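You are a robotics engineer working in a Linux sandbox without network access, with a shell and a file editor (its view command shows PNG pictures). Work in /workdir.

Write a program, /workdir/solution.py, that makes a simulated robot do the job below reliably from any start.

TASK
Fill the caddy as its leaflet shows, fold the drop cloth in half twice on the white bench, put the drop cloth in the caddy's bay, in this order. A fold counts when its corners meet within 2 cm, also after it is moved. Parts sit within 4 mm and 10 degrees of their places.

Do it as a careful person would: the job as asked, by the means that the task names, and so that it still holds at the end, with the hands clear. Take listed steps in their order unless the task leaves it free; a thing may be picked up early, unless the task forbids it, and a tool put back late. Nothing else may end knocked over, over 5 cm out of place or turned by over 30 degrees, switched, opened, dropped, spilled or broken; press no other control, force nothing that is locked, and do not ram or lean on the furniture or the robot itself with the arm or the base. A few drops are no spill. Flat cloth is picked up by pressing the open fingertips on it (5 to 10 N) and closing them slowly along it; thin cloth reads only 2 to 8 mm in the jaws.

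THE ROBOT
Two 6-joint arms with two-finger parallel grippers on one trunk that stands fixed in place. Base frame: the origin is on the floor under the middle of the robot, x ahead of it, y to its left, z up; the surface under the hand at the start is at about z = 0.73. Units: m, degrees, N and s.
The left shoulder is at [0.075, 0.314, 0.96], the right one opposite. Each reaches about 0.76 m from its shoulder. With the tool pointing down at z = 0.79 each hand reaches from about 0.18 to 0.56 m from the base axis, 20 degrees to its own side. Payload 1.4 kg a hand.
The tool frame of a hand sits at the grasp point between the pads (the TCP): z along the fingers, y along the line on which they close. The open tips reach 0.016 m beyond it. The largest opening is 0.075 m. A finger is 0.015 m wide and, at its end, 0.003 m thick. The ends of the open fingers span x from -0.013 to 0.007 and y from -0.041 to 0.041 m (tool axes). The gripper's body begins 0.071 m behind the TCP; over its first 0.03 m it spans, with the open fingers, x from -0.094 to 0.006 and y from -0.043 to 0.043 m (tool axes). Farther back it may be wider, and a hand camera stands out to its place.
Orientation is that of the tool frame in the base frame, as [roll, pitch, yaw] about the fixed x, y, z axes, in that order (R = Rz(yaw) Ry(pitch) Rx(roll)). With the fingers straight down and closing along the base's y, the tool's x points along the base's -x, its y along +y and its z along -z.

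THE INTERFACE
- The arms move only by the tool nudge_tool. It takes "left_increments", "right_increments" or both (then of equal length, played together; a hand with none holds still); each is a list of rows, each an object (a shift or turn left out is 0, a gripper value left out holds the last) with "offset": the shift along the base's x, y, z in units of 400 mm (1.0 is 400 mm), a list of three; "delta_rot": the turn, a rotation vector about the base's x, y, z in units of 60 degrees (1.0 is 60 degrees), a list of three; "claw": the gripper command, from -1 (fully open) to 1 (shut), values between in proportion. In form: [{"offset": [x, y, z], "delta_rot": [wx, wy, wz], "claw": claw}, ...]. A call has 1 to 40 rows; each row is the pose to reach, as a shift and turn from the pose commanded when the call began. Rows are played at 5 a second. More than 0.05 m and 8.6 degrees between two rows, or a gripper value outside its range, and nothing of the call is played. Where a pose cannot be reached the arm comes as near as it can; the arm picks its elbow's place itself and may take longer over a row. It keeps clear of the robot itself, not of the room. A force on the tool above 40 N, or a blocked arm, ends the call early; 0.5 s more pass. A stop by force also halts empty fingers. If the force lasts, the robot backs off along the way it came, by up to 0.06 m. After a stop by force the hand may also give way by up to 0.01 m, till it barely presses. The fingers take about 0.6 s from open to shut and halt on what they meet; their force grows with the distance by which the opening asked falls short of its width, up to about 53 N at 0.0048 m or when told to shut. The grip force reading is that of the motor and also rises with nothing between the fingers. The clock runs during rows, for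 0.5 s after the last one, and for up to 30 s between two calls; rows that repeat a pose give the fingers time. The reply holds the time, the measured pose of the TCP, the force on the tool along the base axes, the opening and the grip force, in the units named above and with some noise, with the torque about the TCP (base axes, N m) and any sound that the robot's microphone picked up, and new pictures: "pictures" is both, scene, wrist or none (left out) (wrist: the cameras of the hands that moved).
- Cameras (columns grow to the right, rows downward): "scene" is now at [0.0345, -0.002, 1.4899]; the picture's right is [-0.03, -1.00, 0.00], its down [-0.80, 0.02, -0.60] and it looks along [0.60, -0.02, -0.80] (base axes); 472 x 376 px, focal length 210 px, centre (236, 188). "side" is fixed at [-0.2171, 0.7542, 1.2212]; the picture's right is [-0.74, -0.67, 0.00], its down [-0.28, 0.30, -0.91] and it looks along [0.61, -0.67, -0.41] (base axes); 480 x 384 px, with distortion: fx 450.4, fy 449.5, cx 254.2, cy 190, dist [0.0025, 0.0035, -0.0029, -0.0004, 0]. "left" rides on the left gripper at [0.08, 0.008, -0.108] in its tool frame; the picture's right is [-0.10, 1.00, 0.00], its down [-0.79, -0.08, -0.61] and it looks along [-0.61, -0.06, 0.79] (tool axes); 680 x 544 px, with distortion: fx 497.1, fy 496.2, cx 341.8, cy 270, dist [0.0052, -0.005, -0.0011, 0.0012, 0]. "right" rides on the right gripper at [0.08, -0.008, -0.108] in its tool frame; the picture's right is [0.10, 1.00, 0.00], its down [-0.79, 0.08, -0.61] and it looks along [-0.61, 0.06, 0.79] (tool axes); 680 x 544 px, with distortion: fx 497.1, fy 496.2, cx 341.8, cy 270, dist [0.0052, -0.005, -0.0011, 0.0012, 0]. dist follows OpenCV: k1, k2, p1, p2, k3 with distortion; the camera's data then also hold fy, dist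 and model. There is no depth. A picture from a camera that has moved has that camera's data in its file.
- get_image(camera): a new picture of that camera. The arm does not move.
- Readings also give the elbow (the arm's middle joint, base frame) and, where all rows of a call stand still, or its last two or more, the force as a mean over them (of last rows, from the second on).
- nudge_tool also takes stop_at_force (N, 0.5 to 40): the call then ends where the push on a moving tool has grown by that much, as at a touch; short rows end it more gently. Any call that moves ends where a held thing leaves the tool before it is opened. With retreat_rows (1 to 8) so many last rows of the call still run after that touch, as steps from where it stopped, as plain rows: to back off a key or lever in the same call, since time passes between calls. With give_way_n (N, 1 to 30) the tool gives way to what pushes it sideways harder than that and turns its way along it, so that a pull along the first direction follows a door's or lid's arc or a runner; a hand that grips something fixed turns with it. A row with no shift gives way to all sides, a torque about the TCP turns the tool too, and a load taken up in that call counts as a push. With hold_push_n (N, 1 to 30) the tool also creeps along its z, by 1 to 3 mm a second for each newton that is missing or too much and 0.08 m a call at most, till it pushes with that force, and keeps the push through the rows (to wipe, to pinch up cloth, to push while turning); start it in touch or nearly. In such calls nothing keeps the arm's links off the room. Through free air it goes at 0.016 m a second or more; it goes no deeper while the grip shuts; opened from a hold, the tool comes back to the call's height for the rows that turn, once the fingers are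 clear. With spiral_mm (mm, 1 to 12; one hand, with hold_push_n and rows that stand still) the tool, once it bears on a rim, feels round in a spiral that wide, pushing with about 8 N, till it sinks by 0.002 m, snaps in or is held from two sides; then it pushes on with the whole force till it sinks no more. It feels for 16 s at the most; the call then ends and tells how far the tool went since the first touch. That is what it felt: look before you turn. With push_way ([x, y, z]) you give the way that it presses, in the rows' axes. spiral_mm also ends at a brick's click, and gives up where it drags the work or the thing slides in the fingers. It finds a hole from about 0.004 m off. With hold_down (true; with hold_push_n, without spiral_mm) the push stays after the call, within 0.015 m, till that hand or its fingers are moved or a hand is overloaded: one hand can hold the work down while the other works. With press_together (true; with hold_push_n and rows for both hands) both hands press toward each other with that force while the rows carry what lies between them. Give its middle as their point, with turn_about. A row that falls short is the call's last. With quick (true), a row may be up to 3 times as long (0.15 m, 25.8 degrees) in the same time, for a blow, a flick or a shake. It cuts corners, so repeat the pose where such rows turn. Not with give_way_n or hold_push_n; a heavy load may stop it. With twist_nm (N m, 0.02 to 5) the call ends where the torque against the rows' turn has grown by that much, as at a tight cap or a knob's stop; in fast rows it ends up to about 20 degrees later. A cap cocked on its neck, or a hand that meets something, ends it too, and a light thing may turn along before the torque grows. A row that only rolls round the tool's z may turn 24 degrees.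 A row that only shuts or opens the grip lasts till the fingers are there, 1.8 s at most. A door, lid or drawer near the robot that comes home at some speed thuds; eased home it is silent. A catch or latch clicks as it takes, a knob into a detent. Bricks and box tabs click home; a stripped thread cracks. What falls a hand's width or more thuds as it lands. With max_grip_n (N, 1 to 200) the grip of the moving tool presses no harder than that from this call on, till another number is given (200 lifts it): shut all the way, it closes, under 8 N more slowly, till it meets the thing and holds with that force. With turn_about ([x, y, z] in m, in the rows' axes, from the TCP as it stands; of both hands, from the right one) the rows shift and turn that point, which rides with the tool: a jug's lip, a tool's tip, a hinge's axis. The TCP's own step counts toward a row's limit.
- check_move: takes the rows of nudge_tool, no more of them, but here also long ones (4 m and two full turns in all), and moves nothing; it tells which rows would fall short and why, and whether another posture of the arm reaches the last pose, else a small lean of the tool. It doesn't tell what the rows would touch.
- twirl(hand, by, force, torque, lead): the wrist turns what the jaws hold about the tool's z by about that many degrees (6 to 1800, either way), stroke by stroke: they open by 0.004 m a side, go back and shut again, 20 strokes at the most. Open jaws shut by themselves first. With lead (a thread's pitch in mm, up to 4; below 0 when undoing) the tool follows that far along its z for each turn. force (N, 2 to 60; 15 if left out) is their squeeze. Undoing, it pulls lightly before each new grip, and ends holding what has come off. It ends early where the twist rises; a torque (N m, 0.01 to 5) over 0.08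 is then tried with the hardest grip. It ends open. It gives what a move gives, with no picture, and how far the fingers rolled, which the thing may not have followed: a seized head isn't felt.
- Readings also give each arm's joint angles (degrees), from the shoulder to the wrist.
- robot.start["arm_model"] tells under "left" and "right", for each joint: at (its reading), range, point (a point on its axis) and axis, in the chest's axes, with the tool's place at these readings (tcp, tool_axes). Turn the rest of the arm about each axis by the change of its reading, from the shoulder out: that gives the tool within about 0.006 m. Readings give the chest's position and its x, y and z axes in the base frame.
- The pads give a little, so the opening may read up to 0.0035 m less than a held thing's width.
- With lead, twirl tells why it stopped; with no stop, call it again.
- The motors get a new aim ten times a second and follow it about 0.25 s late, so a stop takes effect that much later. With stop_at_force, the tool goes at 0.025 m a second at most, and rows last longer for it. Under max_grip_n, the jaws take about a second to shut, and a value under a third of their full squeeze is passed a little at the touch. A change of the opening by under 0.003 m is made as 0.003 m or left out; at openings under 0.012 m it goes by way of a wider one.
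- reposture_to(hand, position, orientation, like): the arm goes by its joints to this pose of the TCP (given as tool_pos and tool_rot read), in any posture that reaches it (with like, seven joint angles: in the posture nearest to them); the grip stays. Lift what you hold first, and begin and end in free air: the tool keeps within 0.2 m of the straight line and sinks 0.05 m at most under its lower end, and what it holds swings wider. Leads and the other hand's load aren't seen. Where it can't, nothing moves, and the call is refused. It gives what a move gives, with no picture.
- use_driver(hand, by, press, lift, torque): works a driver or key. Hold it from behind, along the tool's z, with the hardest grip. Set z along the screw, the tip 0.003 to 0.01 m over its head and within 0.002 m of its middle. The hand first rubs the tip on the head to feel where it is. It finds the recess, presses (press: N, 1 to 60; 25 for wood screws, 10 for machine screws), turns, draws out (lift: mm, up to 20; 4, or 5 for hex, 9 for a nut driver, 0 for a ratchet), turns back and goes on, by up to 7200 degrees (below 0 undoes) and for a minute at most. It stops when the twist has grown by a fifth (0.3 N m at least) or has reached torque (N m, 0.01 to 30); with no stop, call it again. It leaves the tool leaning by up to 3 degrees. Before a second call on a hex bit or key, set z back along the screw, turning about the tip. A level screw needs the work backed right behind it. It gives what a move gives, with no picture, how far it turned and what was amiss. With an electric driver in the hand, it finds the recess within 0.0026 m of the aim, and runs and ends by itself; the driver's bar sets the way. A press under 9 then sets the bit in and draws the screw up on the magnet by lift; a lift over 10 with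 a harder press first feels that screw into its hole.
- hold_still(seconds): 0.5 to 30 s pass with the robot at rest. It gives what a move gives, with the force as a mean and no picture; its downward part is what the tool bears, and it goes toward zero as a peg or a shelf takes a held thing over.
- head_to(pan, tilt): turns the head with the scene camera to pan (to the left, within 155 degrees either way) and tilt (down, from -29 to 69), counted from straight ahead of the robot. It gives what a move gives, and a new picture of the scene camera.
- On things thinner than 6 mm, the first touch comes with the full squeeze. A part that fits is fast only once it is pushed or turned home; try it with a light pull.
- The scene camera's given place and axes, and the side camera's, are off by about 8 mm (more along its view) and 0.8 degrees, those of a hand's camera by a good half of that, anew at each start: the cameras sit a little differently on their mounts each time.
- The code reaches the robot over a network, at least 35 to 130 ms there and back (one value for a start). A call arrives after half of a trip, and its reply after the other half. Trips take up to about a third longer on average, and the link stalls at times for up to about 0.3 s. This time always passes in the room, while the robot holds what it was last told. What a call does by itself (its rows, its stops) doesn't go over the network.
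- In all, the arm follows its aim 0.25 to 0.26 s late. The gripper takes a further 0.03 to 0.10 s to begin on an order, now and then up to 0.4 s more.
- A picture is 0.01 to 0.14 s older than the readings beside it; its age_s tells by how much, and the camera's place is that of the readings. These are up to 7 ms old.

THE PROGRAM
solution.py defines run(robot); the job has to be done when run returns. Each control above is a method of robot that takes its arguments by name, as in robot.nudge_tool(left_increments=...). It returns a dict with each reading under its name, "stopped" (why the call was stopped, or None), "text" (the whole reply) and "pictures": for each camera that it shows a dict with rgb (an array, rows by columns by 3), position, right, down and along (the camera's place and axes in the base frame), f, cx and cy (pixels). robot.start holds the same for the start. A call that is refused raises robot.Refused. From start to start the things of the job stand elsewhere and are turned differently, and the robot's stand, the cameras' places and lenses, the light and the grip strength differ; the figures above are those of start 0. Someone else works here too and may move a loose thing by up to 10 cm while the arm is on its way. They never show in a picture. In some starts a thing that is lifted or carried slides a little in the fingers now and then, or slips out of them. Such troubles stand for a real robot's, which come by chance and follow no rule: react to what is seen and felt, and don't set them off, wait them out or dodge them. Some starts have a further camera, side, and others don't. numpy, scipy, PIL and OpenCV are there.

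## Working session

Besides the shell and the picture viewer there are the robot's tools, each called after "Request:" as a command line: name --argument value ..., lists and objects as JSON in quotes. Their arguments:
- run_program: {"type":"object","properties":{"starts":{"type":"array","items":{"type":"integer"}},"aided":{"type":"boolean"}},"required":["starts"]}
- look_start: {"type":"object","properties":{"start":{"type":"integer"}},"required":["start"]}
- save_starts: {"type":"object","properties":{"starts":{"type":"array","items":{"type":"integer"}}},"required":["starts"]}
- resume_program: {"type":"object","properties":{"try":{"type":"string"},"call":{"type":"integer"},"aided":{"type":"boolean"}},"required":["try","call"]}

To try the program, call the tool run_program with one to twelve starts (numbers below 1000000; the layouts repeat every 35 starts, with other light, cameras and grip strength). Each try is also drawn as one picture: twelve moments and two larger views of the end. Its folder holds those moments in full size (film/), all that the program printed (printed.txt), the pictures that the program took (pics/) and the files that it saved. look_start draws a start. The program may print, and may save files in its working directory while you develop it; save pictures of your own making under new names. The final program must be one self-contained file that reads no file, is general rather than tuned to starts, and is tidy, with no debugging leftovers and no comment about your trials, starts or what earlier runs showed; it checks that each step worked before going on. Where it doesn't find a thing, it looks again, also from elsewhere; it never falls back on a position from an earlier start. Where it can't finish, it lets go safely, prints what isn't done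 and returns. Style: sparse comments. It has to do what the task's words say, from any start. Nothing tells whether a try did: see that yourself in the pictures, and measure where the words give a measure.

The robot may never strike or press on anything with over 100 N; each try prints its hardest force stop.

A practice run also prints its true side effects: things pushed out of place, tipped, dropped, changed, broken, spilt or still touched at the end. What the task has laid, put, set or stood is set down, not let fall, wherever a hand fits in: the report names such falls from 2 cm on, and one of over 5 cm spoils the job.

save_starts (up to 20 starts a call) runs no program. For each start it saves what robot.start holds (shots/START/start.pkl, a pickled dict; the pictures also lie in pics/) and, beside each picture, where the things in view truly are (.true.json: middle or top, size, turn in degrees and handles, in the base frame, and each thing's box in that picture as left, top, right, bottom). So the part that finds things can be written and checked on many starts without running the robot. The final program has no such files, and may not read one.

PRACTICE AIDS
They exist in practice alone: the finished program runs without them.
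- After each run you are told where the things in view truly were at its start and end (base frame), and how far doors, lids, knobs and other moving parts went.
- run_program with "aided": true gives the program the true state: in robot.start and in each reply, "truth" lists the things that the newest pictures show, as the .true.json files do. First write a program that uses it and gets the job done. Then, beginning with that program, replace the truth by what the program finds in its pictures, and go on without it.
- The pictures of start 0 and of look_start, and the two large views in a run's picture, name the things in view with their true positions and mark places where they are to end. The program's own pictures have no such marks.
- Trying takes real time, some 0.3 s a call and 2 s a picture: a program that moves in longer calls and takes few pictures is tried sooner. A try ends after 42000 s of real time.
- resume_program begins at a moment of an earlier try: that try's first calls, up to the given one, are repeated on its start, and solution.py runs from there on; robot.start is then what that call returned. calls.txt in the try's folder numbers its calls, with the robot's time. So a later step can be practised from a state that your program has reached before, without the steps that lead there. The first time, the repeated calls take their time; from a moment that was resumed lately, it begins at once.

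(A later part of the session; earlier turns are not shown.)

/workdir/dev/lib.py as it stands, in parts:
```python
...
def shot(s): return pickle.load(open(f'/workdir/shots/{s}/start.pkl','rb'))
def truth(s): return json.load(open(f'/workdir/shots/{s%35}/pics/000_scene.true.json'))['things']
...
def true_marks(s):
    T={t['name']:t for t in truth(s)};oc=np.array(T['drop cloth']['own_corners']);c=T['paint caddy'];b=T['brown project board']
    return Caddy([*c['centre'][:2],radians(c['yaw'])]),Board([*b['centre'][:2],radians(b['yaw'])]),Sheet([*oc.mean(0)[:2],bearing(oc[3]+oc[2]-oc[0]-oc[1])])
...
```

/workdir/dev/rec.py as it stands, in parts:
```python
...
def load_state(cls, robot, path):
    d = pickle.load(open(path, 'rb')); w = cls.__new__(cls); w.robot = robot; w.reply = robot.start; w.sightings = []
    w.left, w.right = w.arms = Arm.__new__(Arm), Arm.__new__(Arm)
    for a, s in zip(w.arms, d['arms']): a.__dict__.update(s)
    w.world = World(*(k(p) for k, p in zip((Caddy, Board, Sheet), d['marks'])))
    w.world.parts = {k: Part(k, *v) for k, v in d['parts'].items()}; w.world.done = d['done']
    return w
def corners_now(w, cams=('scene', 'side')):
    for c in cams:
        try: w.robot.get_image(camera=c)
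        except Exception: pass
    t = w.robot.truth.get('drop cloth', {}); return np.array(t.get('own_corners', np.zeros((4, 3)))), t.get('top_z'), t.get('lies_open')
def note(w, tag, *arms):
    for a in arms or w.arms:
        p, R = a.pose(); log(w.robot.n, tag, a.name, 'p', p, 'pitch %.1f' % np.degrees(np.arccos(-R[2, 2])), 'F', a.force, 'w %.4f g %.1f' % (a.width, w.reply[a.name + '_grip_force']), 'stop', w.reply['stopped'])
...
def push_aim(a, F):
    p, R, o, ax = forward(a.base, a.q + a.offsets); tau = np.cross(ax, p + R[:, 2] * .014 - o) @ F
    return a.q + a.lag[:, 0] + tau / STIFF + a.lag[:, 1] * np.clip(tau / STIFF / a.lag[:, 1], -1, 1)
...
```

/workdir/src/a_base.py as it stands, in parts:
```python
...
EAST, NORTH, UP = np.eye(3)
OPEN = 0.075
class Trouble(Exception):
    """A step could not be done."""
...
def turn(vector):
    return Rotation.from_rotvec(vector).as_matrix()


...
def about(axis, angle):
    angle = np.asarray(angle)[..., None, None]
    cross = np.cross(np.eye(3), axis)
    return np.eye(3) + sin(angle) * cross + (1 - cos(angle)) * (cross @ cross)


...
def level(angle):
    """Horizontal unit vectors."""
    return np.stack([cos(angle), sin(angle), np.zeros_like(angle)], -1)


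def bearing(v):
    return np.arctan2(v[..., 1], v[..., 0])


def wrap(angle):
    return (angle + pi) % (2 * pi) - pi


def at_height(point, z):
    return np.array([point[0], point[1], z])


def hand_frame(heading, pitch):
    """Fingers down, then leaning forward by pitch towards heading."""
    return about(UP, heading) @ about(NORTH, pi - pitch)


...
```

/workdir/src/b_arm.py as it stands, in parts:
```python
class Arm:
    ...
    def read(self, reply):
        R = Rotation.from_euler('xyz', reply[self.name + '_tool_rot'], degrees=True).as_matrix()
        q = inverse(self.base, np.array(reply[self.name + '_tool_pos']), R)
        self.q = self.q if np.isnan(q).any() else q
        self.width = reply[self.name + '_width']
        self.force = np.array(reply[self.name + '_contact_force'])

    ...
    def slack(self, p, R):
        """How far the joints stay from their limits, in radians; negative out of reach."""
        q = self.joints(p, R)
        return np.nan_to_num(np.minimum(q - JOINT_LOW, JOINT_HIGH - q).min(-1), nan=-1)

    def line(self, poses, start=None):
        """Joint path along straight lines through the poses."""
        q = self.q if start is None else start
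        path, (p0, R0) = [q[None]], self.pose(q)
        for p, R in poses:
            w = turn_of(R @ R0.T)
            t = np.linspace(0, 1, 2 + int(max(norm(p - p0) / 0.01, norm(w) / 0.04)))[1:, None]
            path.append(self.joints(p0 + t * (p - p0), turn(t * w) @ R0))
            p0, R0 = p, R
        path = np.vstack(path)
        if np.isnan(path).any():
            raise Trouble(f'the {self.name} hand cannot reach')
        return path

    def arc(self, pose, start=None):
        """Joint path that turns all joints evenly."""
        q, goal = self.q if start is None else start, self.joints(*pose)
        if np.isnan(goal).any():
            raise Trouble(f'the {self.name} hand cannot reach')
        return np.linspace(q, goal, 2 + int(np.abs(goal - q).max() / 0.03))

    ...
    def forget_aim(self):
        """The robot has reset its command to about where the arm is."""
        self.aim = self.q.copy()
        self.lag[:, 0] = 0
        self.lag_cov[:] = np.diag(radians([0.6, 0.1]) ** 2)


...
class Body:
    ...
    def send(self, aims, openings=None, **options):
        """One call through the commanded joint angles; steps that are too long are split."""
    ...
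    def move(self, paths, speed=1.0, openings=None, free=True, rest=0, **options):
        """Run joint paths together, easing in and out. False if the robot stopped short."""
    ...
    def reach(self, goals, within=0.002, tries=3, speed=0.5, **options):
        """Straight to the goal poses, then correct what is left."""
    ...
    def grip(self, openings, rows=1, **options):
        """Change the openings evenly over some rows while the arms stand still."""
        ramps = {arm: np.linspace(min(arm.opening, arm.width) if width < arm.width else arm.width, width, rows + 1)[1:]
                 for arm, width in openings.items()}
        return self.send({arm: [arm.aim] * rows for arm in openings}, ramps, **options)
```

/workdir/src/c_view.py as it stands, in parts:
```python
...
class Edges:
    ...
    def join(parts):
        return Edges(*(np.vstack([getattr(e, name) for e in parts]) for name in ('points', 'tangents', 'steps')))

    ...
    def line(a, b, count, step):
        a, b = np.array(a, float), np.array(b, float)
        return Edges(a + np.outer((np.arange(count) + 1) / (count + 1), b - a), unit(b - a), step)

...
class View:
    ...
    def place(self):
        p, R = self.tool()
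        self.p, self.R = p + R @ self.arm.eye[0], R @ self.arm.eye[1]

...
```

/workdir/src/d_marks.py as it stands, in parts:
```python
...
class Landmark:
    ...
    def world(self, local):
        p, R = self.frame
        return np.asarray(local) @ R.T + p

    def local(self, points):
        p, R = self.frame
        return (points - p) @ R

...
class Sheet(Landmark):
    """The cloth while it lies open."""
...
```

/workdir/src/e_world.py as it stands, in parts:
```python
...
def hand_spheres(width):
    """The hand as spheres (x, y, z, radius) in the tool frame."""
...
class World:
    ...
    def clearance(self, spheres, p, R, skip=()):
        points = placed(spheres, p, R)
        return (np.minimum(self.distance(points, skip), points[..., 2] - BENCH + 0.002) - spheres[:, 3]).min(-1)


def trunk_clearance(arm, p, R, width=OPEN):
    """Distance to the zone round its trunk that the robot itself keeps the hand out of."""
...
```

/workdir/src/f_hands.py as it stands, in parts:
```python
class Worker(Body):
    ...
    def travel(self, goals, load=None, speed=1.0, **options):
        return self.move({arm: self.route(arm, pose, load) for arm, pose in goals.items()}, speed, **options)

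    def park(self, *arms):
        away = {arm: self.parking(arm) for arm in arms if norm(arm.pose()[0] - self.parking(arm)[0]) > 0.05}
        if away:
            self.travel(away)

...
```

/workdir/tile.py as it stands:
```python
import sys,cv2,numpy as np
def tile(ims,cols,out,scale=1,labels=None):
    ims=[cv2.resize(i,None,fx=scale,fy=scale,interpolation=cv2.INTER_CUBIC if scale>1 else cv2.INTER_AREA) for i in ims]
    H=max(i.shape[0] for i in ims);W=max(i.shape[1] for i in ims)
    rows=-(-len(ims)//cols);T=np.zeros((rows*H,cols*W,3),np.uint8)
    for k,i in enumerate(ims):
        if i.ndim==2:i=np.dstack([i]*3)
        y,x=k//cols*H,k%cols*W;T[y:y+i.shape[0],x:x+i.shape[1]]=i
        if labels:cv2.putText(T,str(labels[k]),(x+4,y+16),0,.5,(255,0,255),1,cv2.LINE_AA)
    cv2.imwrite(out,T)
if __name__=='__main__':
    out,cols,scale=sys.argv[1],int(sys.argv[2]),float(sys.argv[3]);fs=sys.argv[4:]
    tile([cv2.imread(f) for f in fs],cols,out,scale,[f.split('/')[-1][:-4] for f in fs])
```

```bash
cd /workdir; cat src/e_world.py src/f_hands.py; cat mk.sh dev/rec.py dev/lib.py dev/x2.py
```

```text
# ----------------------------------------------------------- room to move

class Part:
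    """A paint pot (named by its colour) or a brush (numbered)."""

    def __init__(self, name, foot, axis=UP):
        self.name, self.foot, self.axis = name, np.array(foot, float), np.array(axis, float)
        self.is_pot = name in PAINTS
        self.radius, self.length = (0.015, 0.044) if self.is_pot else (0.0075, 0.098)

    def __str__(self):
        return f'the {self.name} pot' if self.is_pot else f'brush {self.name + 1}'

    @property
    def upright(self):
        return self.axis[2] > 0.8

    @property
    def middle(self):
        return self.along(self.length / 2)

    def along(self, distance):
        return self.foot + np.multiply.outer(distance, self.axis)

    def moved(self, p, R):
        return Part(self.name, R @ self.foot + p, R @ self.axis)

    def seen_from(self, p, R):
        return Part(self.name, (self.foot - p) @ R, self.axis @ R)

    def distance(self, points):
        d = points - self.middle
        axial = d @ self.axis
        radial = np.sqrt(np.maximum((d * d).sum(-1) - axial ** 2, 0))
        return outside(np.stack([radial - self.radius, np.abs(axial) - self.length / 2], -1))

    def spheres(self):
        centres = self.along(np.linspace(self.radius, self.length - self.radius, int(self.length / self.radius)))
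        return np.c_[centres, np.full(len(centres), 1.1 * self.radius)]


def outside(excess):
    return norm(np.maximum(excess, 0), axis=-1) + np.minimum(excess.max(-1), 0)


def box_distance(points, low, high):
    return outside(np.maximum(np.subtract(low, points), np.subtract(points, high)))


def hand_spheres(width):
    """The hand as spheres (x, y, z, radius) in the tool frame."""
    spheres = [(80, 0, -108, 24), (45, 0, -125, 14), (-44, 0, -120, 34), (-44, 0, -165, 42)]
    spheres += [(x, y, -86, 17) for x in (-79, -55, -31, -8) for y in (-42, -14, 14, 42)]
    for z, front, thick in ((15, -5, 3), (8, -10, 4.5), (0, -17, 5.5), (-8, -24, 7), (-17, -32, 9), (-28, -42, 14),
                            (-40, -53, 19), (-52, -66, 24), (-64, -82, 24)):
        pad = [(x, 0) for x in np.linspace(front, 6.5, 2 + int(-front / 11))]
        back = [(6.5, thick), (front / 2, 0.7 * thick), (front, 0.3 * thick)]
        spheres += [(x, side * (500 * width + y), z, 0.5) for x, y in pad + back for side in (1, -1)]
    return np.array(spheres) / 1000


def placed(spheres, p, R):
    return spheres[:, :3] @ R.mT + p[..., None, :]


class World:
    """What is known about the bench."""

    def __init__(self, caddy, board, sheet):
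        self.caddy, self.board, self.sheet = caddy, board, sheet
        self.parts = {i: self.brush_at_home(i) for i in range(3)}
        self.done = set()

    def brush_at_home(self, i):
        return Part(i, self.board.world([0.052 * (i - 1), 0.105, Board.TOP]))

    def seat(self, name):
        """The part as it is to sit in the caddy."""
        return Part(name, self.caddy.world([*Caddy.HOLES[name][:2], Caddy.FLOOR]))

    def distance(self, points, skip=()):
        """From points to the nearest thing other than the bench top."""
        caddy, board, sheet = self.caddy.local(points), self.board.local(points), self.sheet.local(points)
        walls = np.maximum(box_distance(caddy, (-0.105, -0.078, -1), (0.105, 0.188, Caddy.RIM)),
                           -box_distance(caddy, (-0.1, -0.073, Caddy.FLOOR), (0.1, 0.183, 1)))
        leaflet = 0.82 * (Sheet.HALF[0] + 0.02 + 0.7 * sheet[..., 2] - sheet[..., 0])
        gaps = [walls, box_distance(caddy, (-0.105, -0.188, -1), (0.105, -0.078, Caddy.TOP)),
                box_distance(board, (-0.075, -0.145, -1), (0.075, 0.145, Board.TOP)),
                np.maximum(leaflet, np.abs(sheet[..., 1] + 0.03) - 0.27)]
        gaps += [box_distance(board - [x, 0.105, 0], (-0.015, -0.015, -1), (0.015, 0.015, 0.03)) for x in (-0.052, 0, 0.052)]
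        gaps += [part.distance(points) for name, part in self.parts.items() if name not in skip]
        return np.min(gaps, 0)

    def clearance(self, spheres, p, R, skip=()):
        points = placed(spheres, p, R)
        return (np.minimum(self.distance(points, skip), points[..., 2] - BENCH + 0.002) - spheres[:, 3]).min(-1)


def trunk_clearance(arm, p, R, width=OPEN):
    """Distance to the zone round its trunk that the robot itself keeps the hand out of."""
    spheres = hand_spheres(width)
    points = placed(spheres, *forward(arm.base, np.nan_to_num(arm.joints(p, R)))[:2])
    slab = box_distance(points, (-1, -0.45, 0.77), (0.168, 0.45, 0.895))
    shoulder = Part.distance(SHOULDER_ZONE, points - arm.base)
    return (np.minimum(slab, shoulder) - spheres[:, 3]).min(-1)


SHOULDER_ZONE = Part(0, [0, 0, 0.8])
SHOULDER_ZONE.radius, SHOULDER_ZONE.length = 0.085, 0.4


class Worker(Body):
    """Moves about the bench and looks at it."""

    def __init__(self, robot):
        super().__init__(robot)
        self.world, self.sightings = None, []

    def picture(self, arm):
        return View(self.robot.get_image(camera=arm.name)['pictures'][arm.name], arm).hide_gripper()

    def parking(self, arm):
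        out = radians(72) * arm.side
        return at_height(arm.base + 0.33 * level(out), 0.98), hand_frame(out, 0.1)

    def route(self, arm, pose, load=None, start=None):
        """The lowest joint path to the pose that keeps clear of everything."""
        spheres = hand_spheres(max(arm.opening, arm.width))
        spheres = spheres if load is None else np.vstack([spheres, load.spheres()])
        skip = () if load is None else (load.name,)
        start = arm.q if start is None else start
        ends = arm.pose(start), pose
        best = -1, None
        for z in np.arange(min(ends[0][0][2], pose[0][2]), 1.02, 0.025):
            over = [(at_height(p, max(z, p[2])), R) for p, R in ends]
            try:
                rise = arm.line(over[:1], start)
                across = arm.arc(over[1], rise[-1])
                path = np.vstack([rise, across, arm.line([pose], across[-1])])
            except Trouble:
                continue
            p, R = arm.pose(path)
            wanted = np.minimum(0.02, 0.25 * np.minimum(norm(p - p[0], axis=1), norm(p - p[-1], axis=1)))
            margin = np.minimum(self.world.clearance(spheres, p, R, skip) - wanted, trunk_clearance(arm, p, R, arm.opening))
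            margin = margin.min() - min(0, margin[0], margin[-1])
            best = max(best, (margin, path), key=lambda option: option[0])
            if margin >= -0.001:
                break
        if best[0] < -0.015:
            raise Trouble(f'no free way for the {arm.name} hand')
        return best[1]

    def travel(self, goals, load=None, speed=1.0, **options):
        return self.move({arm: self.route(arm, pose, load) for arm, pose in goals.items()}, speed, **options)

    def park(self, *arms):
        away = {arm: self.parking(arm) for arm in arms if norm(arm.pose()[0] - self.parking(arm)[0]) > 0.05}
        if away:
            self.travel(away)

    def viewpoint(self, arm, target, distance, swing, pitch, lowest=0.9, row=130):
        """The usable pose nearest to one that shows target in that row, swing degrees off the arm's direction."""
        swings, pitches, distances = (a.ravel() for a in np.meshgrid(
            np.arange(-60, 61, 15), np.arange(-25, 46, 10), np.arange(-0.09, 0.16, 0.03)))
        R = hand_frame(bearing(target - arm.base) + radians(swing + swings), radians(pitches))
        ray = R @ arm.eye[1] @ unit(np.array([0, (row - 270) / 497, 1]))
        p = target - ray * (distance + distances)[:, None] - R @ arm.eye[0]
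        cost = np.abs(swings) / 30 + np.abs(pitches - pitch) / 20 + np.abs(distances) / 0.05
        cost += 100 * ((arm.slack(p, R) < 0.08) | (p[:, 2] < lowest) | (trunk_clearance(arm, p, R) < 0.02))
        cost += 100 * (self.world.clearance(hand_spheres(OPEN), p, R) < 0.03) + 100 * (np.abs(bearing(p - arm.base)) > 1.6)
        best = cost.argmin()
        return (p[best], R[best]) if cost[best] < 100 else None

    def overview(self):
        """Rough places of caddy, board and cloth from the head camera."""
        self.move({arm: arm.arc(self.parking(arm)) for arm in self.arms}, openings={arm: OPEN for arm in self.arms})
        for pan, tilt in ((0, 56), (-12, 50), (12, 62)):
            view = View(self.call('head_to', pan=pan, tilt=tilt)['pictures']['scene'])
            found = [find_landmark(Caddy([0.47, -0.35, 0]), view, radians(np.arange(0, 360, 6))),
                     find_landmark(Board([0.42, 0.28, 0]), view, radians(np.arange(-180, 0, 6))),
                     find_landmark(Sheet([0.45, 0.05, 0]), view, radians(np.arange(-24, 25, 4)))]
            if min(share for _, share in found) > 0.35:
                return World(*(mark for mark, _ in found))
        raise Trouble('caddy, board and cloth were not all found')

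    def survey(self):
        """Calibrate both arms on the landmarks. Gives the pictures taken."""
        world = self.world
        holes, board, sheet = world.caddy.world([0, -0.12, 0.02]), world.board.frame[0], world.sheet
        wishes = {self.left: [(board + [-0.06, 0, 0], 0.42, 0, -15), (board + [-0.14, 0.02, 0], 0.36, 10, -25),
                              (board + [0.03, 0.03, 0], 0.36, 50, -5), (board + [0.17, 0.02, 0], 0.36, 0, -15),
                              (board + [0.13, 0, 0], 0.32, -50, 5), (board + [0.1, -0.03, 0], 0.3, 30, 25),
                              (sheet.world([0.08, 0.05, 0]), 0.34, 0, 25), (sheet.world([-0.13, 0.12, 0]), 0.33, -30, 5)],
                  self.right: [(holes, 0.36, 0, -5), (holes, 0.26, -45, 5), (holes, 0.22, 0, 35), (holes, 0.24, 45, 15),
                               (sheet.world([-0.1, -0.08, 0]), 0.33, 20, 5), (sheet.world([0.1, -0.08, 0]), 0.32, -20, 25),
                               (holes, 0.2, 15, -15), (world.caddy.frame[0], 0.36, -15, 15)]}
        shots = {arm: [] for arm in self.arms}
        for pair in zip(*wishes.values()):
            goals = {arm: self.viewpoint(arm, *wish) or self.parking(arm) for arm, wish in zip(wishes, pair)}
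            if goals[self.left][0][1] - goals[self.right][0][1] < 0.25:
                goals[self.right] = self.parking(self.right)
            self.move({arm: arm.arc(pose) for arm, pose in goals.items()}, rest=1, pictures='wrist')
            for arm in goals:
                shots[arm].append((self.reply['pictures'][arm.name], arm.q))
        views, sheets = {}, {}
        for arm, mark in zip(self.arms, (world.board, world.caddy)):
            if not calibrate_eye(arm, [picture for picture, _ in shots[arm]]):
                raise Trouble(f'the {arm.name} camera does not show its fingers')
            views[arm] = [View(picture, arm, q).hide_gripper() for picture, q in shots[arm]]
            if calibrate_arm(arm, views[arm], mark) < 150:
                raise Trouble(f'the {arm.name} camera does not show its landmark')
            sheets[arm] = sweep(sheet, views[arm], 0.04, 0.004, radians(np.arange(-4, 5)), 4)[0][1]
        self.sightings = [s for arm, mark in zip(self.arms, (world.board, world.caddy))
                          for view in views[arm] for s in sight(view, [mark])]
        for arm in self.arms:
            self.sightings += [(view, sheet, *rest) for view in views[arm] for _, _, *rest in sight(view, [sheets[arm]], 5)]
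        views, landmarks = sum(views.values(), []), [world.caddy, world.board, sheet]
        for scale in (20, 6, 2):
            adjust(self.sightings, self.arms, landmarks, scale)
        for reach in (5, 3, 2):
            self.sightings = [s for view in views for s in sight(view, landmarks, reach)]
            adjust(self.sightings, self.arms, landmarks, reach / 4)
        world.parts = {i: world.brush_at_home(i) for i in range(3)}
        return views
#!/bin/bash
# mk.sh driver : src + dev harness + experiment driver -> solution.py
cat /workdir/src/*.py /workdir/dev/rec.py /workdir/dev/$1.py > /workdir/solution.py && python -m py_compile /workdir/solution.py


# ---- development harness (not part of the final program)
import os, pickle, time, traceback
np.set_printoptions(precision=4, suppress=True, linewidth=170)
START = int(os.getcwd().split('start')[-1]) if 'start' in os.getcwd() else -1
_LOG = None
def log(*a):
    global _LOG
    if _LOG is None: _LOG = open('log.txt', 'w') if START >= 0 else __import__('sys').stdout
    print(*a, file=_LOG, flush=True)
class Recorder:
    def __init__(s, robot):
        s._r = robot; s.start = robot.start; s.Refused = robot.Refused; s.n = 0
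        s.f = open('calls.pkl', 'wb'); s._dump('start', {}, robot.start); s.truth = {}; s._truth(robot.start)
    def _truth(s, r):
        t = r.get('truth') or []
        if isinstance(t, dict): t = t.get('things', [])
        if t: s.fresh = t
        for x in t: s.truth[x['name']] = x
    def _dump(s, name, k, r):
        r = dict(r)
        if r.get('pictures'): r['pictures'] = {c: {**p, 'rgb': cv2.imencode('.png', np.asarray(p['rgb']), [cv2.IMWRITE_PNG_COMPRESSION, 1])[1]} for c, p in r['pictures'].items()}
        pickle.dump((name, k, r), s.f); s.f.flush()
    def __getattr__(s, name):
        def call(**k):
            r = getattr(s._r, name)(**k); s.n += 1; s._dump(name, k, r); s._truth(r); return r
        return call
def state_of(w):
    return dict(arms=[{k: v for k, v in a.__dict__.items()} for a in w.arms], marks=[m.place for m in (w.world.caddy, w.world.board, w.world.sheet)],
                parts={k: (p.foot, p.axis) for k, p in w.world.parts.items()}, done=w.world.done)
def dump_state(w, name='state'):
    pickle.dump(state_of(w), open(f'{name}.pkl', 'wb')); log('state', name, 'after call', w.robot.n)
def load_state(cls, robot, path):
    d = pickle.load(open(path, 'rb')); w = cls.__new__(cls); w.robot = robot; w.reply = robot.start; w.sightings = []
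    w.left, w.right = w.arms = Arm.__new__(Arm), Arm.__new__(Arm)
    for a, s in zip(w.arms, d['arms']): a.__dict__.update(s)
    w.world = World(*(k(p) for k, p in zip((Caddy, Board, Sheet), d['marks'])))
    w.world.parts = {k: Part(k, *v) for k, v in d['parts'].items()}; w.world.done = d['done']
    return w
def corners_now(w, cams=('scene', 'side')):
    for c in cams:
        try: w.robot.get_image(camera=c)
        except Exception: pass
    t = w.robot.truth.get('drop cloth', {}); return np.array(t.get('own_corners', np.zeros((4, 3)))), t.get('top_z'), t.get('lies_open')
def note(w, tag, *arms):
    for a in arms or w.arms:
        p, R = a.pose(); log(w.robot.n, tag, a.name, 'p', p, 'pitch %.1f' % np.degrees(np.arccos(-R[2, 2])), 'F', a.force, 'w %.4f g %.1f' % (a.width, w.reply[a.name + '_grip_force']), 'stop', w.reply['stopped'])
STIFF = np.array([80, 80, 80, 10, 10, 10.])
def push_aim(a, F):
    p, R, o, ax = forward(a.base, a.q + a.offsets); tau = np.cross(ax, p + R[:, 2] * .014 - o) @ F
    return a.q + a.lag[:, 0] + tau / STIFF + a.lag[:, 1] * np.clip(tau / STIFF / a.lag[:, 1], -1, 1)
def tip_pose(tip, heading, pitch):
    R = hand_frame(heading, pitch); pts = np.array([[.0065, 0, .0145], [-.0045, 0, .014]]) @ R.T
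    return tip - pts[pts[:, 2].argmin()], R
import sys,glob,pickle,json,os,time
sys.path[:0]=['/workdir']
from tile import tile
for _f in sorted(glob.glob('/workdir/src/*.py')): exec(compile(open(_f).read(),_f,'exec'))
np.set_printoptions(precision=4,suppress=True,linewidth=170)
def bgr(a): return np.ascontiguousarray(np.clip(a,0,255).astype(np.uint8)[...,::-1])
def shot(s): return pickle.load(open(f'/workdir/shots/{s}/start.pkl','rb'))
def truth(s): return json.load(open(f'/workdir/shots/{s%35}/pics/000_scene.true.json'))['things']
def dots(v,uv,col=(255,0,255),r=1,k=1):
    for u in np.reshape(uv,(-1,2)):
        if np.abs(u).max()<5000: cv2.circle(v,(int(((u[0]+.5)*k-.5)*16),int(((u[1]+.5)*k-.5)*16)),int(16*r),col,-1,cv2.LINE_AA,4)
def rect(view,o,ex,ey,nx,ny):
    i,j=np.meshgrid(np.arange(nx),np.arange(ny))
    v,s=view.sample(view.project(np.asarray(o)+i[...,None]*np.asarray(ex)+j[...,None]*np.asarray(ey)));return v,s
def calls(run,pics=True):
    d=glob.glob(f'/workdir/runs/{run}')[0];out=[]
    with open(d+'/calls.pkl','rb') as f:
        while True:
            try:out.append(pickle.load(f))
            except (EOFError,pickle.UnpicklingError):break
    return out
def decode(r):
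    r=dict(r)
    if r.get('pictures'):r['pictures']={c:{**p,'rgb':cv2.imdecode(p['rgb'],1)} for c,p in r['pictures'].items()}
    return r
class EndOfLog(BaseException):pass
class Replay:
    class Refused(Exception):pass
    def __init__(s,run):s.c=calls(run);s.start=decode(s.c[0][2]);s.n=0;s.truth={};s._truth(s.start)
    def _truth(s,r):
        t=r.get('truth') or []
        if isinstance(t,dict):t=t.get('things',[])
        if t:s.fresh=t
        for x in t:s.truth[x['name']]=x
    def __getattr__(s,name):
        if name.startswith('_'):raise AttributeError(name)
        def call(**k):
            s.n+=1
            if s.n>=len(s.c) or s.c[s.n][0]!=name:raise EndOfLog(f'{s.n} wanted {name}')
            s._truth(s.c[s.n][2]);return decode(s.c[s.n][2])
        return call
def log(*a):print(*a)
def true_marks(s):
    T={t['name']:t for t in truth(s)};oc=np.array(T['drop cloth']['own_corners']);c=T['paint caddy'];b=T['brown project board']
    return Caddy([*c['centre'][:2],radians(c['yaw'])]),Board([*b['centre'][:2],radians(b['yaw'])]),Sheet([*oc.mean(0)[:2],bearing(oc[3]+oc[2]-oc[0]-oc[1])])
def gauge(world,s):
    "p,R taking true coordinates to the program's"
    A=np.array([m.frame[0] for m in true_marks(s)[:2]]);B=np.array([world.caddy.frame[0],world.board.frame[0]])
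    R=about(UP,bearing(B[1]-B[0])-bearing(A[1]-A[0]));return B[1]-R@A[1],R
def surveyed(run):
    w=Worker(Replay(run));w.world=w.overview();views=w.survey();return w,views
def fold_test(w, opening, inside, how):
    sh = w.world.sheet; hx, hy = Sheet.HALF; tips = {}; ori = {}
    for a in w.arms:
        tips[a] = sh.world([hx - .014, a.side * (hy - inside - opening / 2), .001])
        for pitch in np.arange(20, 52, 2):
            hd = bearing(tips[a] - a.base) * .3
            if a.slack(*tip_pose(tips[a] + [0, 0, -.005], hd, radians(pitch))) > .06: break
        ori[a] = hd, radians(pitch); log(a.name, tips[a], np.degrees(ori[a]))
    at = lambda dz: {a: tip_pose(tips[a] + dz * UP, *ori[a]) for a in w.arms}
    w.travel(at(.04), openings={a: opening for a in w.arms}); w.reach(at(.012), pictures='wrist'); note(w, 'over')
    w.reach(at(-.002), tries=1, speed=.15, free=False); note(w, 'touch'); log(corners_now(w))
    if how == 'hold':
        w.grip({a: opening for a in w.arms}, 8, hold_push_n=7, push_way=[0, 0, -1], pictures='wrist'); note(w, 'pressed'); log(w.reply['text'][-300:])
        w.grip({a: 0 for a in w.arms}, 10, hold_push_n=7, push_way=[0, 0, -1], pictures='wrist'); note(w, 'closed')
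        for a in w.arms: a.forget_aim()
    else:
        q0 = {a: a.aim for a in w.arms}; goal = {a: push_aim(a, -how * UP) for a in w.arms}
        for a in w.arms: log('overdrive', forward(a.base, goal[a])[0] - forward(a.base, a.q)[0], np.degrees(goal[a] - a.q))
        w.send({a: list(np.linspace(a.aim, goal[a], 5)[1:]) + [goal[a]] * 3 for a in w.arms}, pictures='wrist'); note(w, 'pressed')
        w.grip({a: 0 for a in w.arms}, 10, pictures='wrist'); note(w, 'closed')
        w.send({a: list(np.linspace(a.aim, q0[a], 4)[1:]) for a in w.arms}); note(w, 'eased')
    log(corners_now(w))
    w.move({a: a.line([tip_pose(tips[a] + [-.015, 0, .05], *ori[a])]) for a in w.arms}, .3, pictures='wrist'); note(w, 'lifted'); log(corners_now(w))
    def pose(a, t):
        L = hx - .014; tip = sh.world([L * cos(t), a.side * (hy - inside - opening / 2 - .003), .008 + .8 * L * sin(t)])
        return tip_pose(tip, ori[a][0] * (1 - t / pi), ori[a][1] + (radians(END) - ori[a][1]) * t / pi)
    END = 5 if sh.place[0] > .47 else -18
    for ts in ((.5, .8, 1.1, 1.4, 1.7), (2, 2.3, 2.6, 2.85), (3, pi)):
        w.move({a: a.line([pose(a, t) for t in ts]) for a in w.arms}, .4, pictures='wrist'); note(w, 'arc'); log(corners_now(w))
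    w.grip({a: .03 for a in w.arms}, 4); log(corners_now(w))
    w.move({a: a.line([(a.pose()[0] + [0, 0, .12], a.pose()[1])]) for a in w.arms}, .4, pictures='wrist')
    w.park(*w.arms); log(corners_now(w))

def brush_test(w):
    a = w.left; W = w.world
    for i, spot, h in ((2, W.sheet.world([-.03, 0, .001]), .075), (1, W.board.world([.03, -.07, .012]), .075), (0, W.sheet.world([.05, -.06, .001]), .055)):
        b = W.parts[i]; R = hand_frame(bearing(b.foot - a.base), radians(28)); p = b.along(h)
        w.travel({a: (p + .05 * UP, R)}, openings={a: .034}); w.reach({a: (p + .035 * UP, R)}, pictures='wrist'); w.reach({a: (p, R)}, .001, speed=.25, pictures='wrist'); note(w, 'at', a)
        w.grip({a: 0}, 3, max_grip_n=20, pictures='wrist'); note(w, 'grip', a)
        load = b.seen_from(*a.pose()); log(load.foot, load.axis)
        w.move({a: a.line([(p + .035 * UP, R)])}, .2, pictures='wrist'); note(w, 'lift', a)
        R2 = about(UP, bearing(spot - a.base) - bearing(b.foot - a.base)); R2 = R2 @ turn(np.cross(R @ load.axis, UP)) @ R; p2 = spot - R2 @ load.foot
        w.travel({a: (p2 + .025 * UP, R2)}, load); w.reach({a: (p2 + .006 * UP, R2)}, .001, speed=.25, pictures='wrist'); note(w, 'over', a)
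        for dz in (.003, 0, -.003):
            w.reach({a: (p2 + dz * UP, R2)}, tries=1, speed=.1, free=False); note(w, 'down %.4f' % (p2[2] + dz), a)
        w.grip({a: .034}, 6, pictures='wrist'); note(w, 'open', a)
        w.move({a: a.line([(p2 + .06 * UP, R2)])}, .25, pictures='wrist'); W.parts[i] = Part(i, spot); corners_now(w, ('side',))
        log([(t['centre'], t['tilt']) for t in w.robot.fresh if 'brush' in t['name']])
    w.park(a); w.call('hold_still', seconds=3); corners_now(w, ('scene',)); log([(t['centre'], t['tilt']) for t in w.robot.fresh if 'brush' in t['name']])

def run(robot):
    w = load_state(Worker, Recorder(robot), f'/workdir/states/s{START}.pkl')
    try:
        {6: lambda: fold_test(w, .04, .005, 'hold'), 13: lambda: fold_test(w, .04, .005, 6), 9: lambda: fold_test(w, .04, -.01, 6), 12: lambda: brush_test(w)}[START]()
    except Exception:
        log(traceback.format_exc()); print('ERR')
```

```bash
cd /workdir; cat > /tmp/l.py <<'E'
exec(open('/workdir/dev/lib.py').read())
for s in range(20):
    c,b,sh=true_marks(s);T={t['name']:t for t in truth(s)}
    d=[sh.local(np.array(t['centre'])) for n,t in T.items() if 'pot' in n or 'brush' in n]
    gap=min(np.abs(x[1])-.147 for x in d)
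    bc=np.array([sh.local(b.world([x,y,0])) for x in(-.075,.075) for y in(-.145,.145)])
    cc=np.array([sh.local(c.world([x,y,0])) for x in(-.105,.105) for y in(-.188,.188)])
    print(s,'sheet',sh.place[:2],'%.1f'%np.degrees(sh.place[2]),'partgap %.3f'%gap,'board',bc[bc[:,1].argmin(),:2]-[0,.147],'caddy',cc[cc[:,1].argmax(),:2]+[0,.147],'cyaw %.0f'%np.degrees(c.place[2]),'side' in shot(s)['pictures'],os.path.exists(f'states/s{s}.pkl'))
print([t for t in truth(13) if t['name']=='drop cloth'])
E
python /tmp/l.py
```

```text
0 sheet [0.4948 0.0793] 0.1 partgap -0.022 board [0.1019 0.0067] caddy [-0.1028 -0.0682] cyaw 174 True True
1 sheet [ 0.3945 -0.0205] 0.0 partgap 0.068 board [-0.1695  0.0435] caddy [ 0.1628 -0.1044] cyaw -81 True True
2 sheet [0.4445 0.0295] -0.0 partgap 0.028 board [-0.1219  0.0218] caddy [ 0.2366 -0.0791] cyaw -73 True True
3 sheet [ 0.4945 -0.0205] 0.0 partgap 0.043 board [0.0789 0.0176] caddy [-0.1831 -0.0254] cyaw 82 True True
4 sheet [0.4055 0.0262] -1.2 partgap -0.025 board [0.0628 0.0327] caddy [ 0.0044 -0.024 ] cyaw -153 True True
5 sheet [0.4445 0.1295] -0.0 partgap 0.004 board [-0.1524  0.016 ] caddy [ 0.0045 -0.1187] cyaw 167 True True
6 sheet [ 0.4945 -0.0205] 0.0 partgap 0.032 board [-0.1945  0.0485] caddy [ 0.1232 -0.1017] cyaw -179 True True
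7 sheet [0.431  0.0447] -2.5 partgap 0.025 board [-0.2059 -0.0151] caddy [-0.1813 -0.1041] cyaw -94 True True
8 sheet [0.4445 0.0482] 3.8 partgap 0.037 board [-0.1551  0.0047] caddy [-0.2009 -0.0434] cyaw -94 True False
9 sheet [ 0.4617 -0.0028] -0.1 partgap 0.054 board [-0.162   0.0305] caddy [ 0.2087 -0.0271] cyaw -86 True True
10 sheet [0.4557 0.0375] -2.6 partgap 0.019 board [-0.2038  0.0044] caddy [ 0.1562 -0.0199] cyaw -87 True False
11 sheet [0.4445 0.0295] -0.0 partgap -0.020 board [0.0787 0.02  ] caddy [ 0.1546 -0.0787] cyaw -78 True False
12 sheet [0.4445 0.0295] -0.0 partgap 0.046 board [-0.2004  0.024 ] caddy [-0.1596 -0.1035] cyaw -95 True True
13 sheet [0.4445 0.1295] -0.0 partgap 0.041 board [0.0729 0.0186] caddy [ 0.1003 -0.0667] cyaw -172 True True
14 sheet [ 0.4945 -0.0205] 0.0 partgap 0.065 board [-0.1945  0.0485] caddy [-0.1685 -0.0744] cyaw -96 True False
15 sheet [0.4445 0.0295] -0.0 partgap 0.047 board [-0.1854  0.0221] caddy [ 0.0099 -0.0797] cyaw 14 True False
16 sheet [ 0.4445 -0.0205] 0.0 partgap 0.050 board [0.0584 0.0221] caddy [-0.126  -0.0866] cyaw 79 True True
17 sheet [0.4945 0.0795] 0.0 partgap -0.037 board [-0.1654  0.02  ] caddy [-0.0013 -0.0423] cyaw -153 True False
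18 sheet [0.4945 0.0295] -0.0 partgap 0.027 board [-0.1945  0.0485] caddy [-0.0223 -0.1067] cyaw 172 True False
19 sheet [0.4595 0.0292] 1.1 partgap 0.044 board [0.0842 0.0472] caddy [ 0.0143 -0.0903] cyaw 162 True False
[{'name': 'drop cloth', 'centre': [0.445, 0.13, 0.731], 'corners': [[0.643, 0.275, 0.731], [0.245, 0.277, 0.731], [0.247, -0.018, 0.731], [0.643, -0.016, 0.731]], 'top_z': 0.741, 'own_corners': [[0.245, 0.277, 0.731], [0.247, -0.018, 0.731], [0.643, -0.016, 0.731], [0.643, 0.275, 0.731]], 'lies_open': 0.99, 'box': [168, 147, 252, 235]}]
```

```bash
cd /workdir; cat >> dev/rec.py <<'E'
def fresh_state(cls, robot):
    w = load_state(cls, robot, f'/workdir/states/s{START}.pkl')
    for a in w.arms:
        a.read(robot.start); a.forget_aim(); a.opening = OPEN; a.lag[:, 1] = radians([0.25, 1.1, 0.8, 0.6, 0.7, 0.7])
    return w
E
cat > dev/x3.py <<'E'
def frame(heading, pitch, roll=0): return hand_frame(heading, pitch) @ about(UP, roll)
def tip_at(tip, R):
    return tip - R @ [.001, 0, .0145] + UP * abs(R[2, 0]) * .0055, R
def lean(a, tip, make, wish, width=.0):
    for d in sorted(np.arange(-70, 71, 2), key=abs):
        if not -36 <= wish + d <= 54: continue
        pose = tip_at(tip, make(radians(wish + d)))
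        if a.slack(*pose) > .07 and a.slack(pose[0] - .012 * UP, pose[1]) > .02 and trunk_clearance(a, *pose, width) > .008: return pose
    raise Trouble('no lean %s' % tip)
def show(w, tag):
    c, top, op = corners_now(w); log('   CLOTH', tag, w.robot.n, 't %.0f' % w.reply['time'], c.round(3).tolist(), top, op); return c
def pinch(w, poses, opening, how, grip=None):
    arms = list(poses); at = lambda dz: {a: (p + dz * UP, R) for a, (p, R) in poses.items()}
    w.travel(at(.04), openings={a: opening for a in arms}); w.reach(at(.012), tries=1); w.reach(at(.003), .002, speed=.25, pictures='wrist'); note(w, 'over', *arms)
    log('   goal', [p for p, R in poses.values()])
    if how == 'hold':
        w.send({a: [a.aim] * 22 for a in arms}, {a: np.r_[[opening] * 12, np.linspace(opening, 0, 11)[1:]] for a in arms}, hold_push_n=7, push_way=[0, 0, -1], pictures='wrist'); note(w, 'closed', *arms); log(w.reply['text'][-400:])
        for a in arms: a.forget_aim()
    else:
        q0 = {a: a.aim for a in arms}; goal = {a: push_aim(a, -how * UP) for a in arms}
        w.send({a: list(np.linspace(a.aim, goal[a], 5)[1:]) + [goal[a]] * 1 for a in arms}); note(w, 'pressed', *arms)
        w.grip({a: 0 for a in arms}, 8, pictures='wrist'); note(w, 'closed', *arms)
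        w.send({a: list(np.linspace(a.aim, q0[a], 3)[1:]) for a in arms})
def swing(w, arms, pose, parts, speed=.5):
    for ts in parts:
        w.move({a: a.line([pose(a, t) for t in ts]) for a in arms}, speed, pictures='wrist'); note(w, 'arc %.2f' % ts[-1], *arms); show(w, 'arc')
def let_go(w, arms, opening, away):
    w.grip({a: opening for a in arms}, 4, pictures='wrist'); show(w, 'opened')
    w.move({a: a.line([(a.pose()[0] + away * .3 + .03 * UP, a.pose()[1]), (a.pose()[0] + away + .07 * UP, a.pose()[1])]) for a in arms}, .4, pictures='wrist'); show(w, 'risen')
    w.park(*arms)
def tent(t, L, top=.85):
    return .01 + min(top * L, 2 * L * min(t, 1 - t) * 1.0 + (.02 if 0 < t < 1 else 0))
def fold1(w, opening, inside, back, how, hf, end):
    sh = w.world.sheet; hx, hy = Sheet.HALF; L = hx - back
    side = lambda a: a.side * (hy - inside - opening / 2)
    hd = {a: bearing(sh.world([L, side(a), 0]) - a.base) * hf for a in w.arms}
    pinch(w, {a: lean(a, sh.world([L, side(a), .001]), lambda p: frame(hd[a], p), 0, opening) for a in w.arms}, opening, how); show(w, 'pinched')
    pose = lambda a, t: lean(a, sh.world([L * (1 - 2 * t), side(a), tent(t, L)]), lambda p: frame(hd[a] * (1 - t), p), 15 + (end - 15) * t)
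    swing(w, w.arms, pose, ((.03, .1, .2, .3, .4, .5), (.6, .7, .8), (.9, .97, 1)))
    let_go(w, w.arms, .03, sh.world([-.0, 0, 0]) - sh.frame[0])
    c = show(w, 'FOLD1'); log('   FOLD1 errors', c[3] - c[0], c[2] - c[1])
def fold2(w, opening, inside, across, how, tilt):
    a = w.left; sh = w.world.sheet; hx, hy = Sheet.HALF; yaw = sh.place[2]
    L = hy - inside - (0 if across else opening / 2)
    make = lambda t: (lambda p: about(level(yaw), radians(tilt) * t) @ frame(yaw, p, -pi / 2 * across))
    pinch(w, {a: lean(a, sh.world([-.105, L, .002]), make(0), 0, opening)}, opening, how); show(w, 'pinched')
    pose = lambda a, t: lean(a, sh.world([-.105, L * (1 - 2 * t), tent(t, L) + .003]), make(t), 0)
    swing(w, [a], pose, ((.03, .1, .2, .3, .4, .5), (.6, .7, .8), (.9, .97, 1)))
    let_go(w, [a], .03, -.02 * level(yaw + pi / 2) * (tilt != 0))
    c = show(w, 'FOLD2'); log('   FOLD2 spread', max(norm(p - q) for p in c for q in c))
def carry(w, where, opening, how):
    a = w.right; sh = w.world.sheet; hx, hy = Sheet.HALF; yaw = sh.place[2]; cd = w.world.caddy
    spot, L = {'open': ([-.11, -hy + opening / 2 - .008, .003], .135), 'mid': ([-.1, -hy / 2, .003], .075), 'spine': ([-.1, -.003 - opening / 2 + .008, .003], .135)}[where]
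    tip = sh.world(spot)
    pinch(w, {a: lean(a, tip, lambda p: frame(yaw, p), 0, opening)}, opening, how); show(w, 'pinched')
    mid = sh.world([-.1, -hy / 2, 0])
    w.move({a: a.line([lean(a, tip + (mid - tip) * t * 1.5 + UP * t * (L + .07), lambda p: frame(yaw, p), 0) for t in (.1, .3, .6, 1)])}, .5, pictures='wrist'); note(w, 'up', a); show(w, 'hanging')
    hd = wrap(2 * (cd.place[2] + pi / 2 - bearing(cd.world([0, .055, 0]) - a.base))) / 2 + bearing(cd.world([0, .055, 0]) - a.base)
    s = {'open': -1, 'spine': 1, 'mid': 0}[where] * level(hd + pi / 2); bay = cd.world([0, .055, .006])
    P = lambda tip: lean(a, tip, lambda p: frame(hd, p), 0)
    w.move({a: a.arc(P(bay - s * .06 + UP * (L + .07)))}, .5, pictures='wrist'); show(w, 'over bay')
    w.move({a: a.line([P(bay - s * .06 + UP * (L + .01))] + [P(bay + s * (-.06 + .12 * t) + UP * (.012 + L * (1 - t))) for t in (.3, .6, 1)])}, .4, pictures='wrist'); note(w, 'laid', a); show(w, 'laid')
    let_go(w, [a], .04, 0 * UP)
    c = show(w, 'BAY'); log('   BAY spread', max(norm(p - q) for p in c for q in c), cd.local(c).round(3).tolist())
PLANS = {13: ((.04, .005, .014, 6, .3, 5), (.04, .005, 0, 6, 0), ('open', .04, 6)),
         12: ((.04, -.01, .012, 'hold', .3, 5), (.04, -.008, 0, 'hold', 0), ('mid', .06, 'hold')),
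         2: ((.025, .003, .006, 6, .3, 20), (.04, -.008, 0, 6, 35), ('spine', .04, 6)),
         6: ((.03, -.008, .008, 6, 1., 20), (.04, .01, 1, 6, 0), ('open', .05, 6)),
         1: ((.02, .002, .02, 4, .0, 0), (.06, -.008, 0, 8, 0), ('mid', .07, 8))}
def run(robot):
    w = fresh_state(Worker, Recorder(robot)); t0 = time.time()
    w.robot.head_to(pan=0, tilt=60)
    for f, args in zip((fold1, fold2, carry), PLANS[START]):
        try: log(f.__name__, args); f(w, *args)
        except Exception:
            log(traceback.format_exc()); print('ERR'); break
        log('real %.0f' % (time.time() - t0))
E
cat > dev/fake.py <<'E'
# ideal robot for dry runs of a driver: exec after lib.py
class Fake:
    class Refused(Exception): pass
    def __init__(s, start):
        s.start = shot(start); s.r = {k: v for k, v in s.start.items()}; s.t = 0; s.n = 0
        s.pose = {h: (np.array(s.r[h + '_tool_pos']), Rotation.from_euler('xyz', s.r[h + '_tool_rot'], degrees=True).as_matrix()) for h in ('left', 'right')}
        s.truth = {t['name']: t for t in truth(start)}; s.fresh = truth(start)
    def nudge_tool(s, **k):
        for h in ('left', 'right'):
            rows = k.get(h + '_increments')
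            if rows:
                p, R = s.pose[h]; r = rows[-1]; s.pose[h] = p, R = p + .4 * np.array(r['offset']), turn(np.array(r['delta_rot']) * pi / 3) @ R
                s.r[h + '_tool_pos'] = p; s.r[h + '_tool_rot'] = Rotation.from_matrix(R).as_euler('xyz', degrees=True); s.r[h + '_width'] = max(.003, (1 - r['claw']) / 2 * OPEN); n = len(rows)
        s.t += n * .2 + .6; s.n += 1
        return {**s.r, 'time': s.t, 'stopped': None, 'text': ''}
    def __getattr__(s, name):
        if name.startswith('_'): raise AttributeError(name)
        return lambda **k: {**s.r, 'time': s.t, 'stopped': None, 'text': ''}
E
cat > /tmp/dry.py <<'E'
exec(open('/workdir/dev/lib.py').read()); exec(open('/workdir/dev/fake.py').read()); exec(open('/workdir/dev/rec.py').read()); exec(open('/workdir/dev/%s.py'%sys.argv[1]).read())
Recorder=lambda r:r
lines=[]
def log(*a): lines.append(' '.join(map(str,a)))
for START in PLANS:
    lines.clear(); f=Fake(START); run(f); print(START,'time',f.t,'calls',f.n); print('\n'.join(l[-300:] for l in lines if 'Trace' in l))
E
python /tmp/dry.py x3
```

```text
13 time 89.8 calls 38

12 time 85.4 calls 32

ERR
2 time 0 calls 0
self.move({arm: self.route(arm, pose, load) for arm, pose in goals.items()}, speed, **options)
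                           ~~~~~~~~~~^^^^^^^^^^^^^^^^^
  File "/workdir/src/f_hands.py", line 41, in route
    raise Trouble(f'no free way for the {arm.name} hand')
Trouble: no free way for the right hand

ERR
6 time 40.599999999999994 calls 20
Traceback (most recent call last):
  File "<string>", line 74, in run
  File "<string>", line 48, in fold2
  File "<string>", line 26, in swing
  File "<string>", line 47, in <lambda>
  File "<string>", line 9, in lean
Trouble: no lean [0.3905 0.034  0.8453]

1 time 85.2 calls 38
```

```bash
cd /workdir; sed -i 's/frame(yaw, p, -pi \/ 2 \* across)/frame(yaw, p, pi \/ 2 * across)/; s/    pinch(w, {a: lean(a, sh.world(\[L, side(a), .001\])/    w.park(*w.arms)\n&/' dev/x3.py; python /tmp/dry.py x3
```

```text
13 time 94.4 calls 37

12 time 90.60000000000001 calls 33

ERR
2 time 4.4 calls 1
self.move({arm: self.route(arm, pose, load) for arm, pose in goals.items()}, speed, **options)
                           ~~~~~~~~~~^^^^^^^^^^^^^^^^^
  File "/workdir/src/f_hands.py", line 41, in route
    raise Trouble(f'no free way for the {arm.name} hand')
Trouble: no free way for the right hand

ERR
6 time 4.0 calls 1
 self.move({arm: self.route(arm, pose, load) for arm, pose in goals.items()}, speed, **options)
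                           ~~~~~~~~~~^^^^^^^^^^^^^^^^^
  File "/workdir/src/f_hands.py", line 41, in route
    raise Trouble(f'no free way for the {arm.name} hand')
Trouble: no free way for the left hand

1 time 89.80000000000001 calls 39
```

```bash
cd /workdir; python - <<'E'
s=open('src/f_hands.py').read()
s=s.replace("""            over = [(at_height(p, max(z, p[2])), R) for p, R in ends]
""","""            over = [arm.raised(p, R, z) for p, R in ends]
""")
open('src/f_hands.py','w').write(s)
s=open('src/b_arm.py').read()
s=s.replace("""    def line(self, poses, start=None):""","""    def raised(self, p, R, z):
        \"\"\"The pose lifted to at least that height, and drawn in as far as the reach demands.\"\"\"
        if z <= p[2]:
            return p, R
        points = at_height(p, z) - np.outer(np.arange(0, 0.15, 0.005), level(bearing(p - self.base)))
        return points[np.argmax(self.slack(points, R) > 0.03)], R

    def line(self, poses, start=None):""")
open('src/b_arm.py','w').write(s)
E
python /tmp/dry.py x3
```

```text
13 time 94.4 calls 37

12 time 90.60000000000001 calls 33

ERR
2 time 4.4 calls 1
self.move({arm: self.route(arm, pose, load) for arm, pose in goals.items()}, speed, **options)
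                           ~~~~~~~~~~^^^^^^^^^^^^^^^^^
  File "/workdir/src/f_hands.py", line 41, in route
    raise Trouble(f'no free way for the {arm.name} hand')
Trouble: no free way for the right hand

ERR
6 time 55.6 calls 25
Traceback (most recent call last):
  File "<string>", line 75, in run
  File "<string>", line 50, in fold2
  File "<string>", line 29, in let_go
  File "/workdir/src/b_arm.py", line 57, in line
    raise Trouble(f'the {self.name} hand cannot reach')
Trouble: the left hand cannot reach

1 time 89.80000000000001 calls 39
```

```bash
cd /workdir; cat > /tmp/d2.py <<'E'
exec(open('/workdir/dev/lib.py').read()); exec(open('/workdir/dev/fake.py').read()); exec(open('/workdir/dev/rec.py').read()); exec(open('/workdir/dev/x3.py').read())
START=2; w=fresh_state(Worker,Fake(2)); w.park(*w.arms); a=w.right; sh=w.world.sheet; hx,hy=Sheet.HALF
tip=sh.world([hx-.006,-(hy-.0155),.001]); p,R=lean(a,tip,lambda p:frame(.3*bearing(tip-a.base),p),0,.025); p=p+.04*UP
print(p,a.slack(p,R))
for z in np.arange(p[2],1.02,.025):
    o=a.raised(p,R,z); print(z,o[0],a.slack(*o), w.world.clearance(hand_spheres(OPEN),*o), end=' ')
    try:
        path=a.arc(o);P,RR=a.pose(path); print(w.world.clearance(hand_spheres(OPEN),P,RR).min(),trunk_clearance(a,P,RR).min())
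    except Trouble: print()
E
python /tmp/d2.py
```

```text
[ 0.6372 -0.0984  0.7869] -1.0
0.7868819261254669 [ 0.6372 -0.0984  0.7869] -1.0 0.03939182919828736 
0.811881926125467 [ 0.6278 -0.1017  0.8119] 0.17079055274940225 0.06149449305196158 0.043799994443408215 0.1361270861216662
0.836881926125467 [ 0.6231 -0.1033  0.8369] 0.17178136562820479 0.07972082497879862 0.06663052699855315 0.1361270861216662
0.861881926125467 [ 0.6184 -0.105   0.8619] 0.1378890546470275 0.09794715690563575 0.08984034821075369 0.1361270861216662
0.886881926125467 [ 0.6136 -0.1066  0.8869] 0.05077903358218672 0.1161734888324729 0.11331612393197846 0.1361270861216662
0.911881926125467 [ 0.6042 -0.1099  0.9119] 0.08690449208827578 0.1382761526861471 0.13655713830611968 0.1361270861216662
0.9368819261254671 [ 0.5948 -0.1132  0.9369] 0.06826202440316753 0.1603788165398213 0.15998181094080527 0.1361270861216662
0.9618819261254671 [ 0.5806 -0.1181  0.9619] 0.1509757252616506 0.18635781232033266 0.18312307706182987 0.1361270861216662
0.9868819261254671 [ 0.5664 -0.1231  0.9869] 0.17441389151492093 0.21233680810084396 0.2063662555713647 0.1361270861216662
1.0118819261254672 [ 0.5523 -0.128   1.0119] 0.15344670440894426 0.23705803319019603 0.223583601000722 0.1361270861216662
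```

```bash
cd /workdir; python - <<'E'
s=open('dev/x3.py').read()
s=s.replace("{a: (p + dz * UP, R) for a, (p, R) in poses.items()}","{a: a.raised(p, R, p[2] + dz) for a, (p, R) in poses.items()}")
s=s.replace("a.line([(a.pose()[0] + away * .3 + .03 * UP, a.pose()[1]), (a.pose()[0] + away + .07 * UP, a.pose()[1])])","a.line([a.raised(a.pose()[0] + away * k, a.pose()[1], a.pose()[0][2] + dz) for k, dz in ((.3, .03), (1, .07))])")
s=s.replace("a.slack(*pose) > .07 and","a.slack(*pose) > .07 and a.slack(pose[0] + .012 * UP, pose[1]) > .05 and")
open('dev/x3.py','w').write(s)
E
python /tmp/dry.py x3; ./mk.sh x3
```

```text
ERR
13 time 76.2 calls 32
Traceback (most recent call last):
  File "<string>", line 75, in run
  File "<string>", line 62, in carry
  File "<string>", line 61, in <lambda>
  File "<string>", line 9, in lean
Trouble: no lean [ 0.5299 -0.323   0.941 ]

12 time 90.60000000000001 calls 33

2 time 96.80000000000003 calls 39

ERR
6 time 78.4 calls 34
Traceback (most recent call last):
  File "<string>", line 75, in run
  File "<string>", line 62, in carry
  File "<string>", line 61, in <lambda>
  File "<string>", line 9, in lean
Trouble: no lean [ 0.5767 -0.5144  0.941 ]

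1 time 89.80000000000001 calls 39
```

```bash
cd /workdir; python - <<'E'
s=open('dev/x3.py').read()
s=s.replace("P = lambda tip: lean(a, tip, lambda p: frame(hd, p), 0)","b = bearing(bay - a.base); P = lambda tip: lean(a, tip, lambda p: frame(b, p, b - hd), 0)")
open('dev/x3.py','w').write(s)
E
python /tmp/dry.py x3; ./mk.sh x3
```

```text
13 time 92.60000000000001 calls 37

12 time 90.60000000000001 calls 33

2 time 96.60000000000002 calls 39

6 time 95.00000000000001 calls 39

1 time 89.80000000000001 calls 39
```

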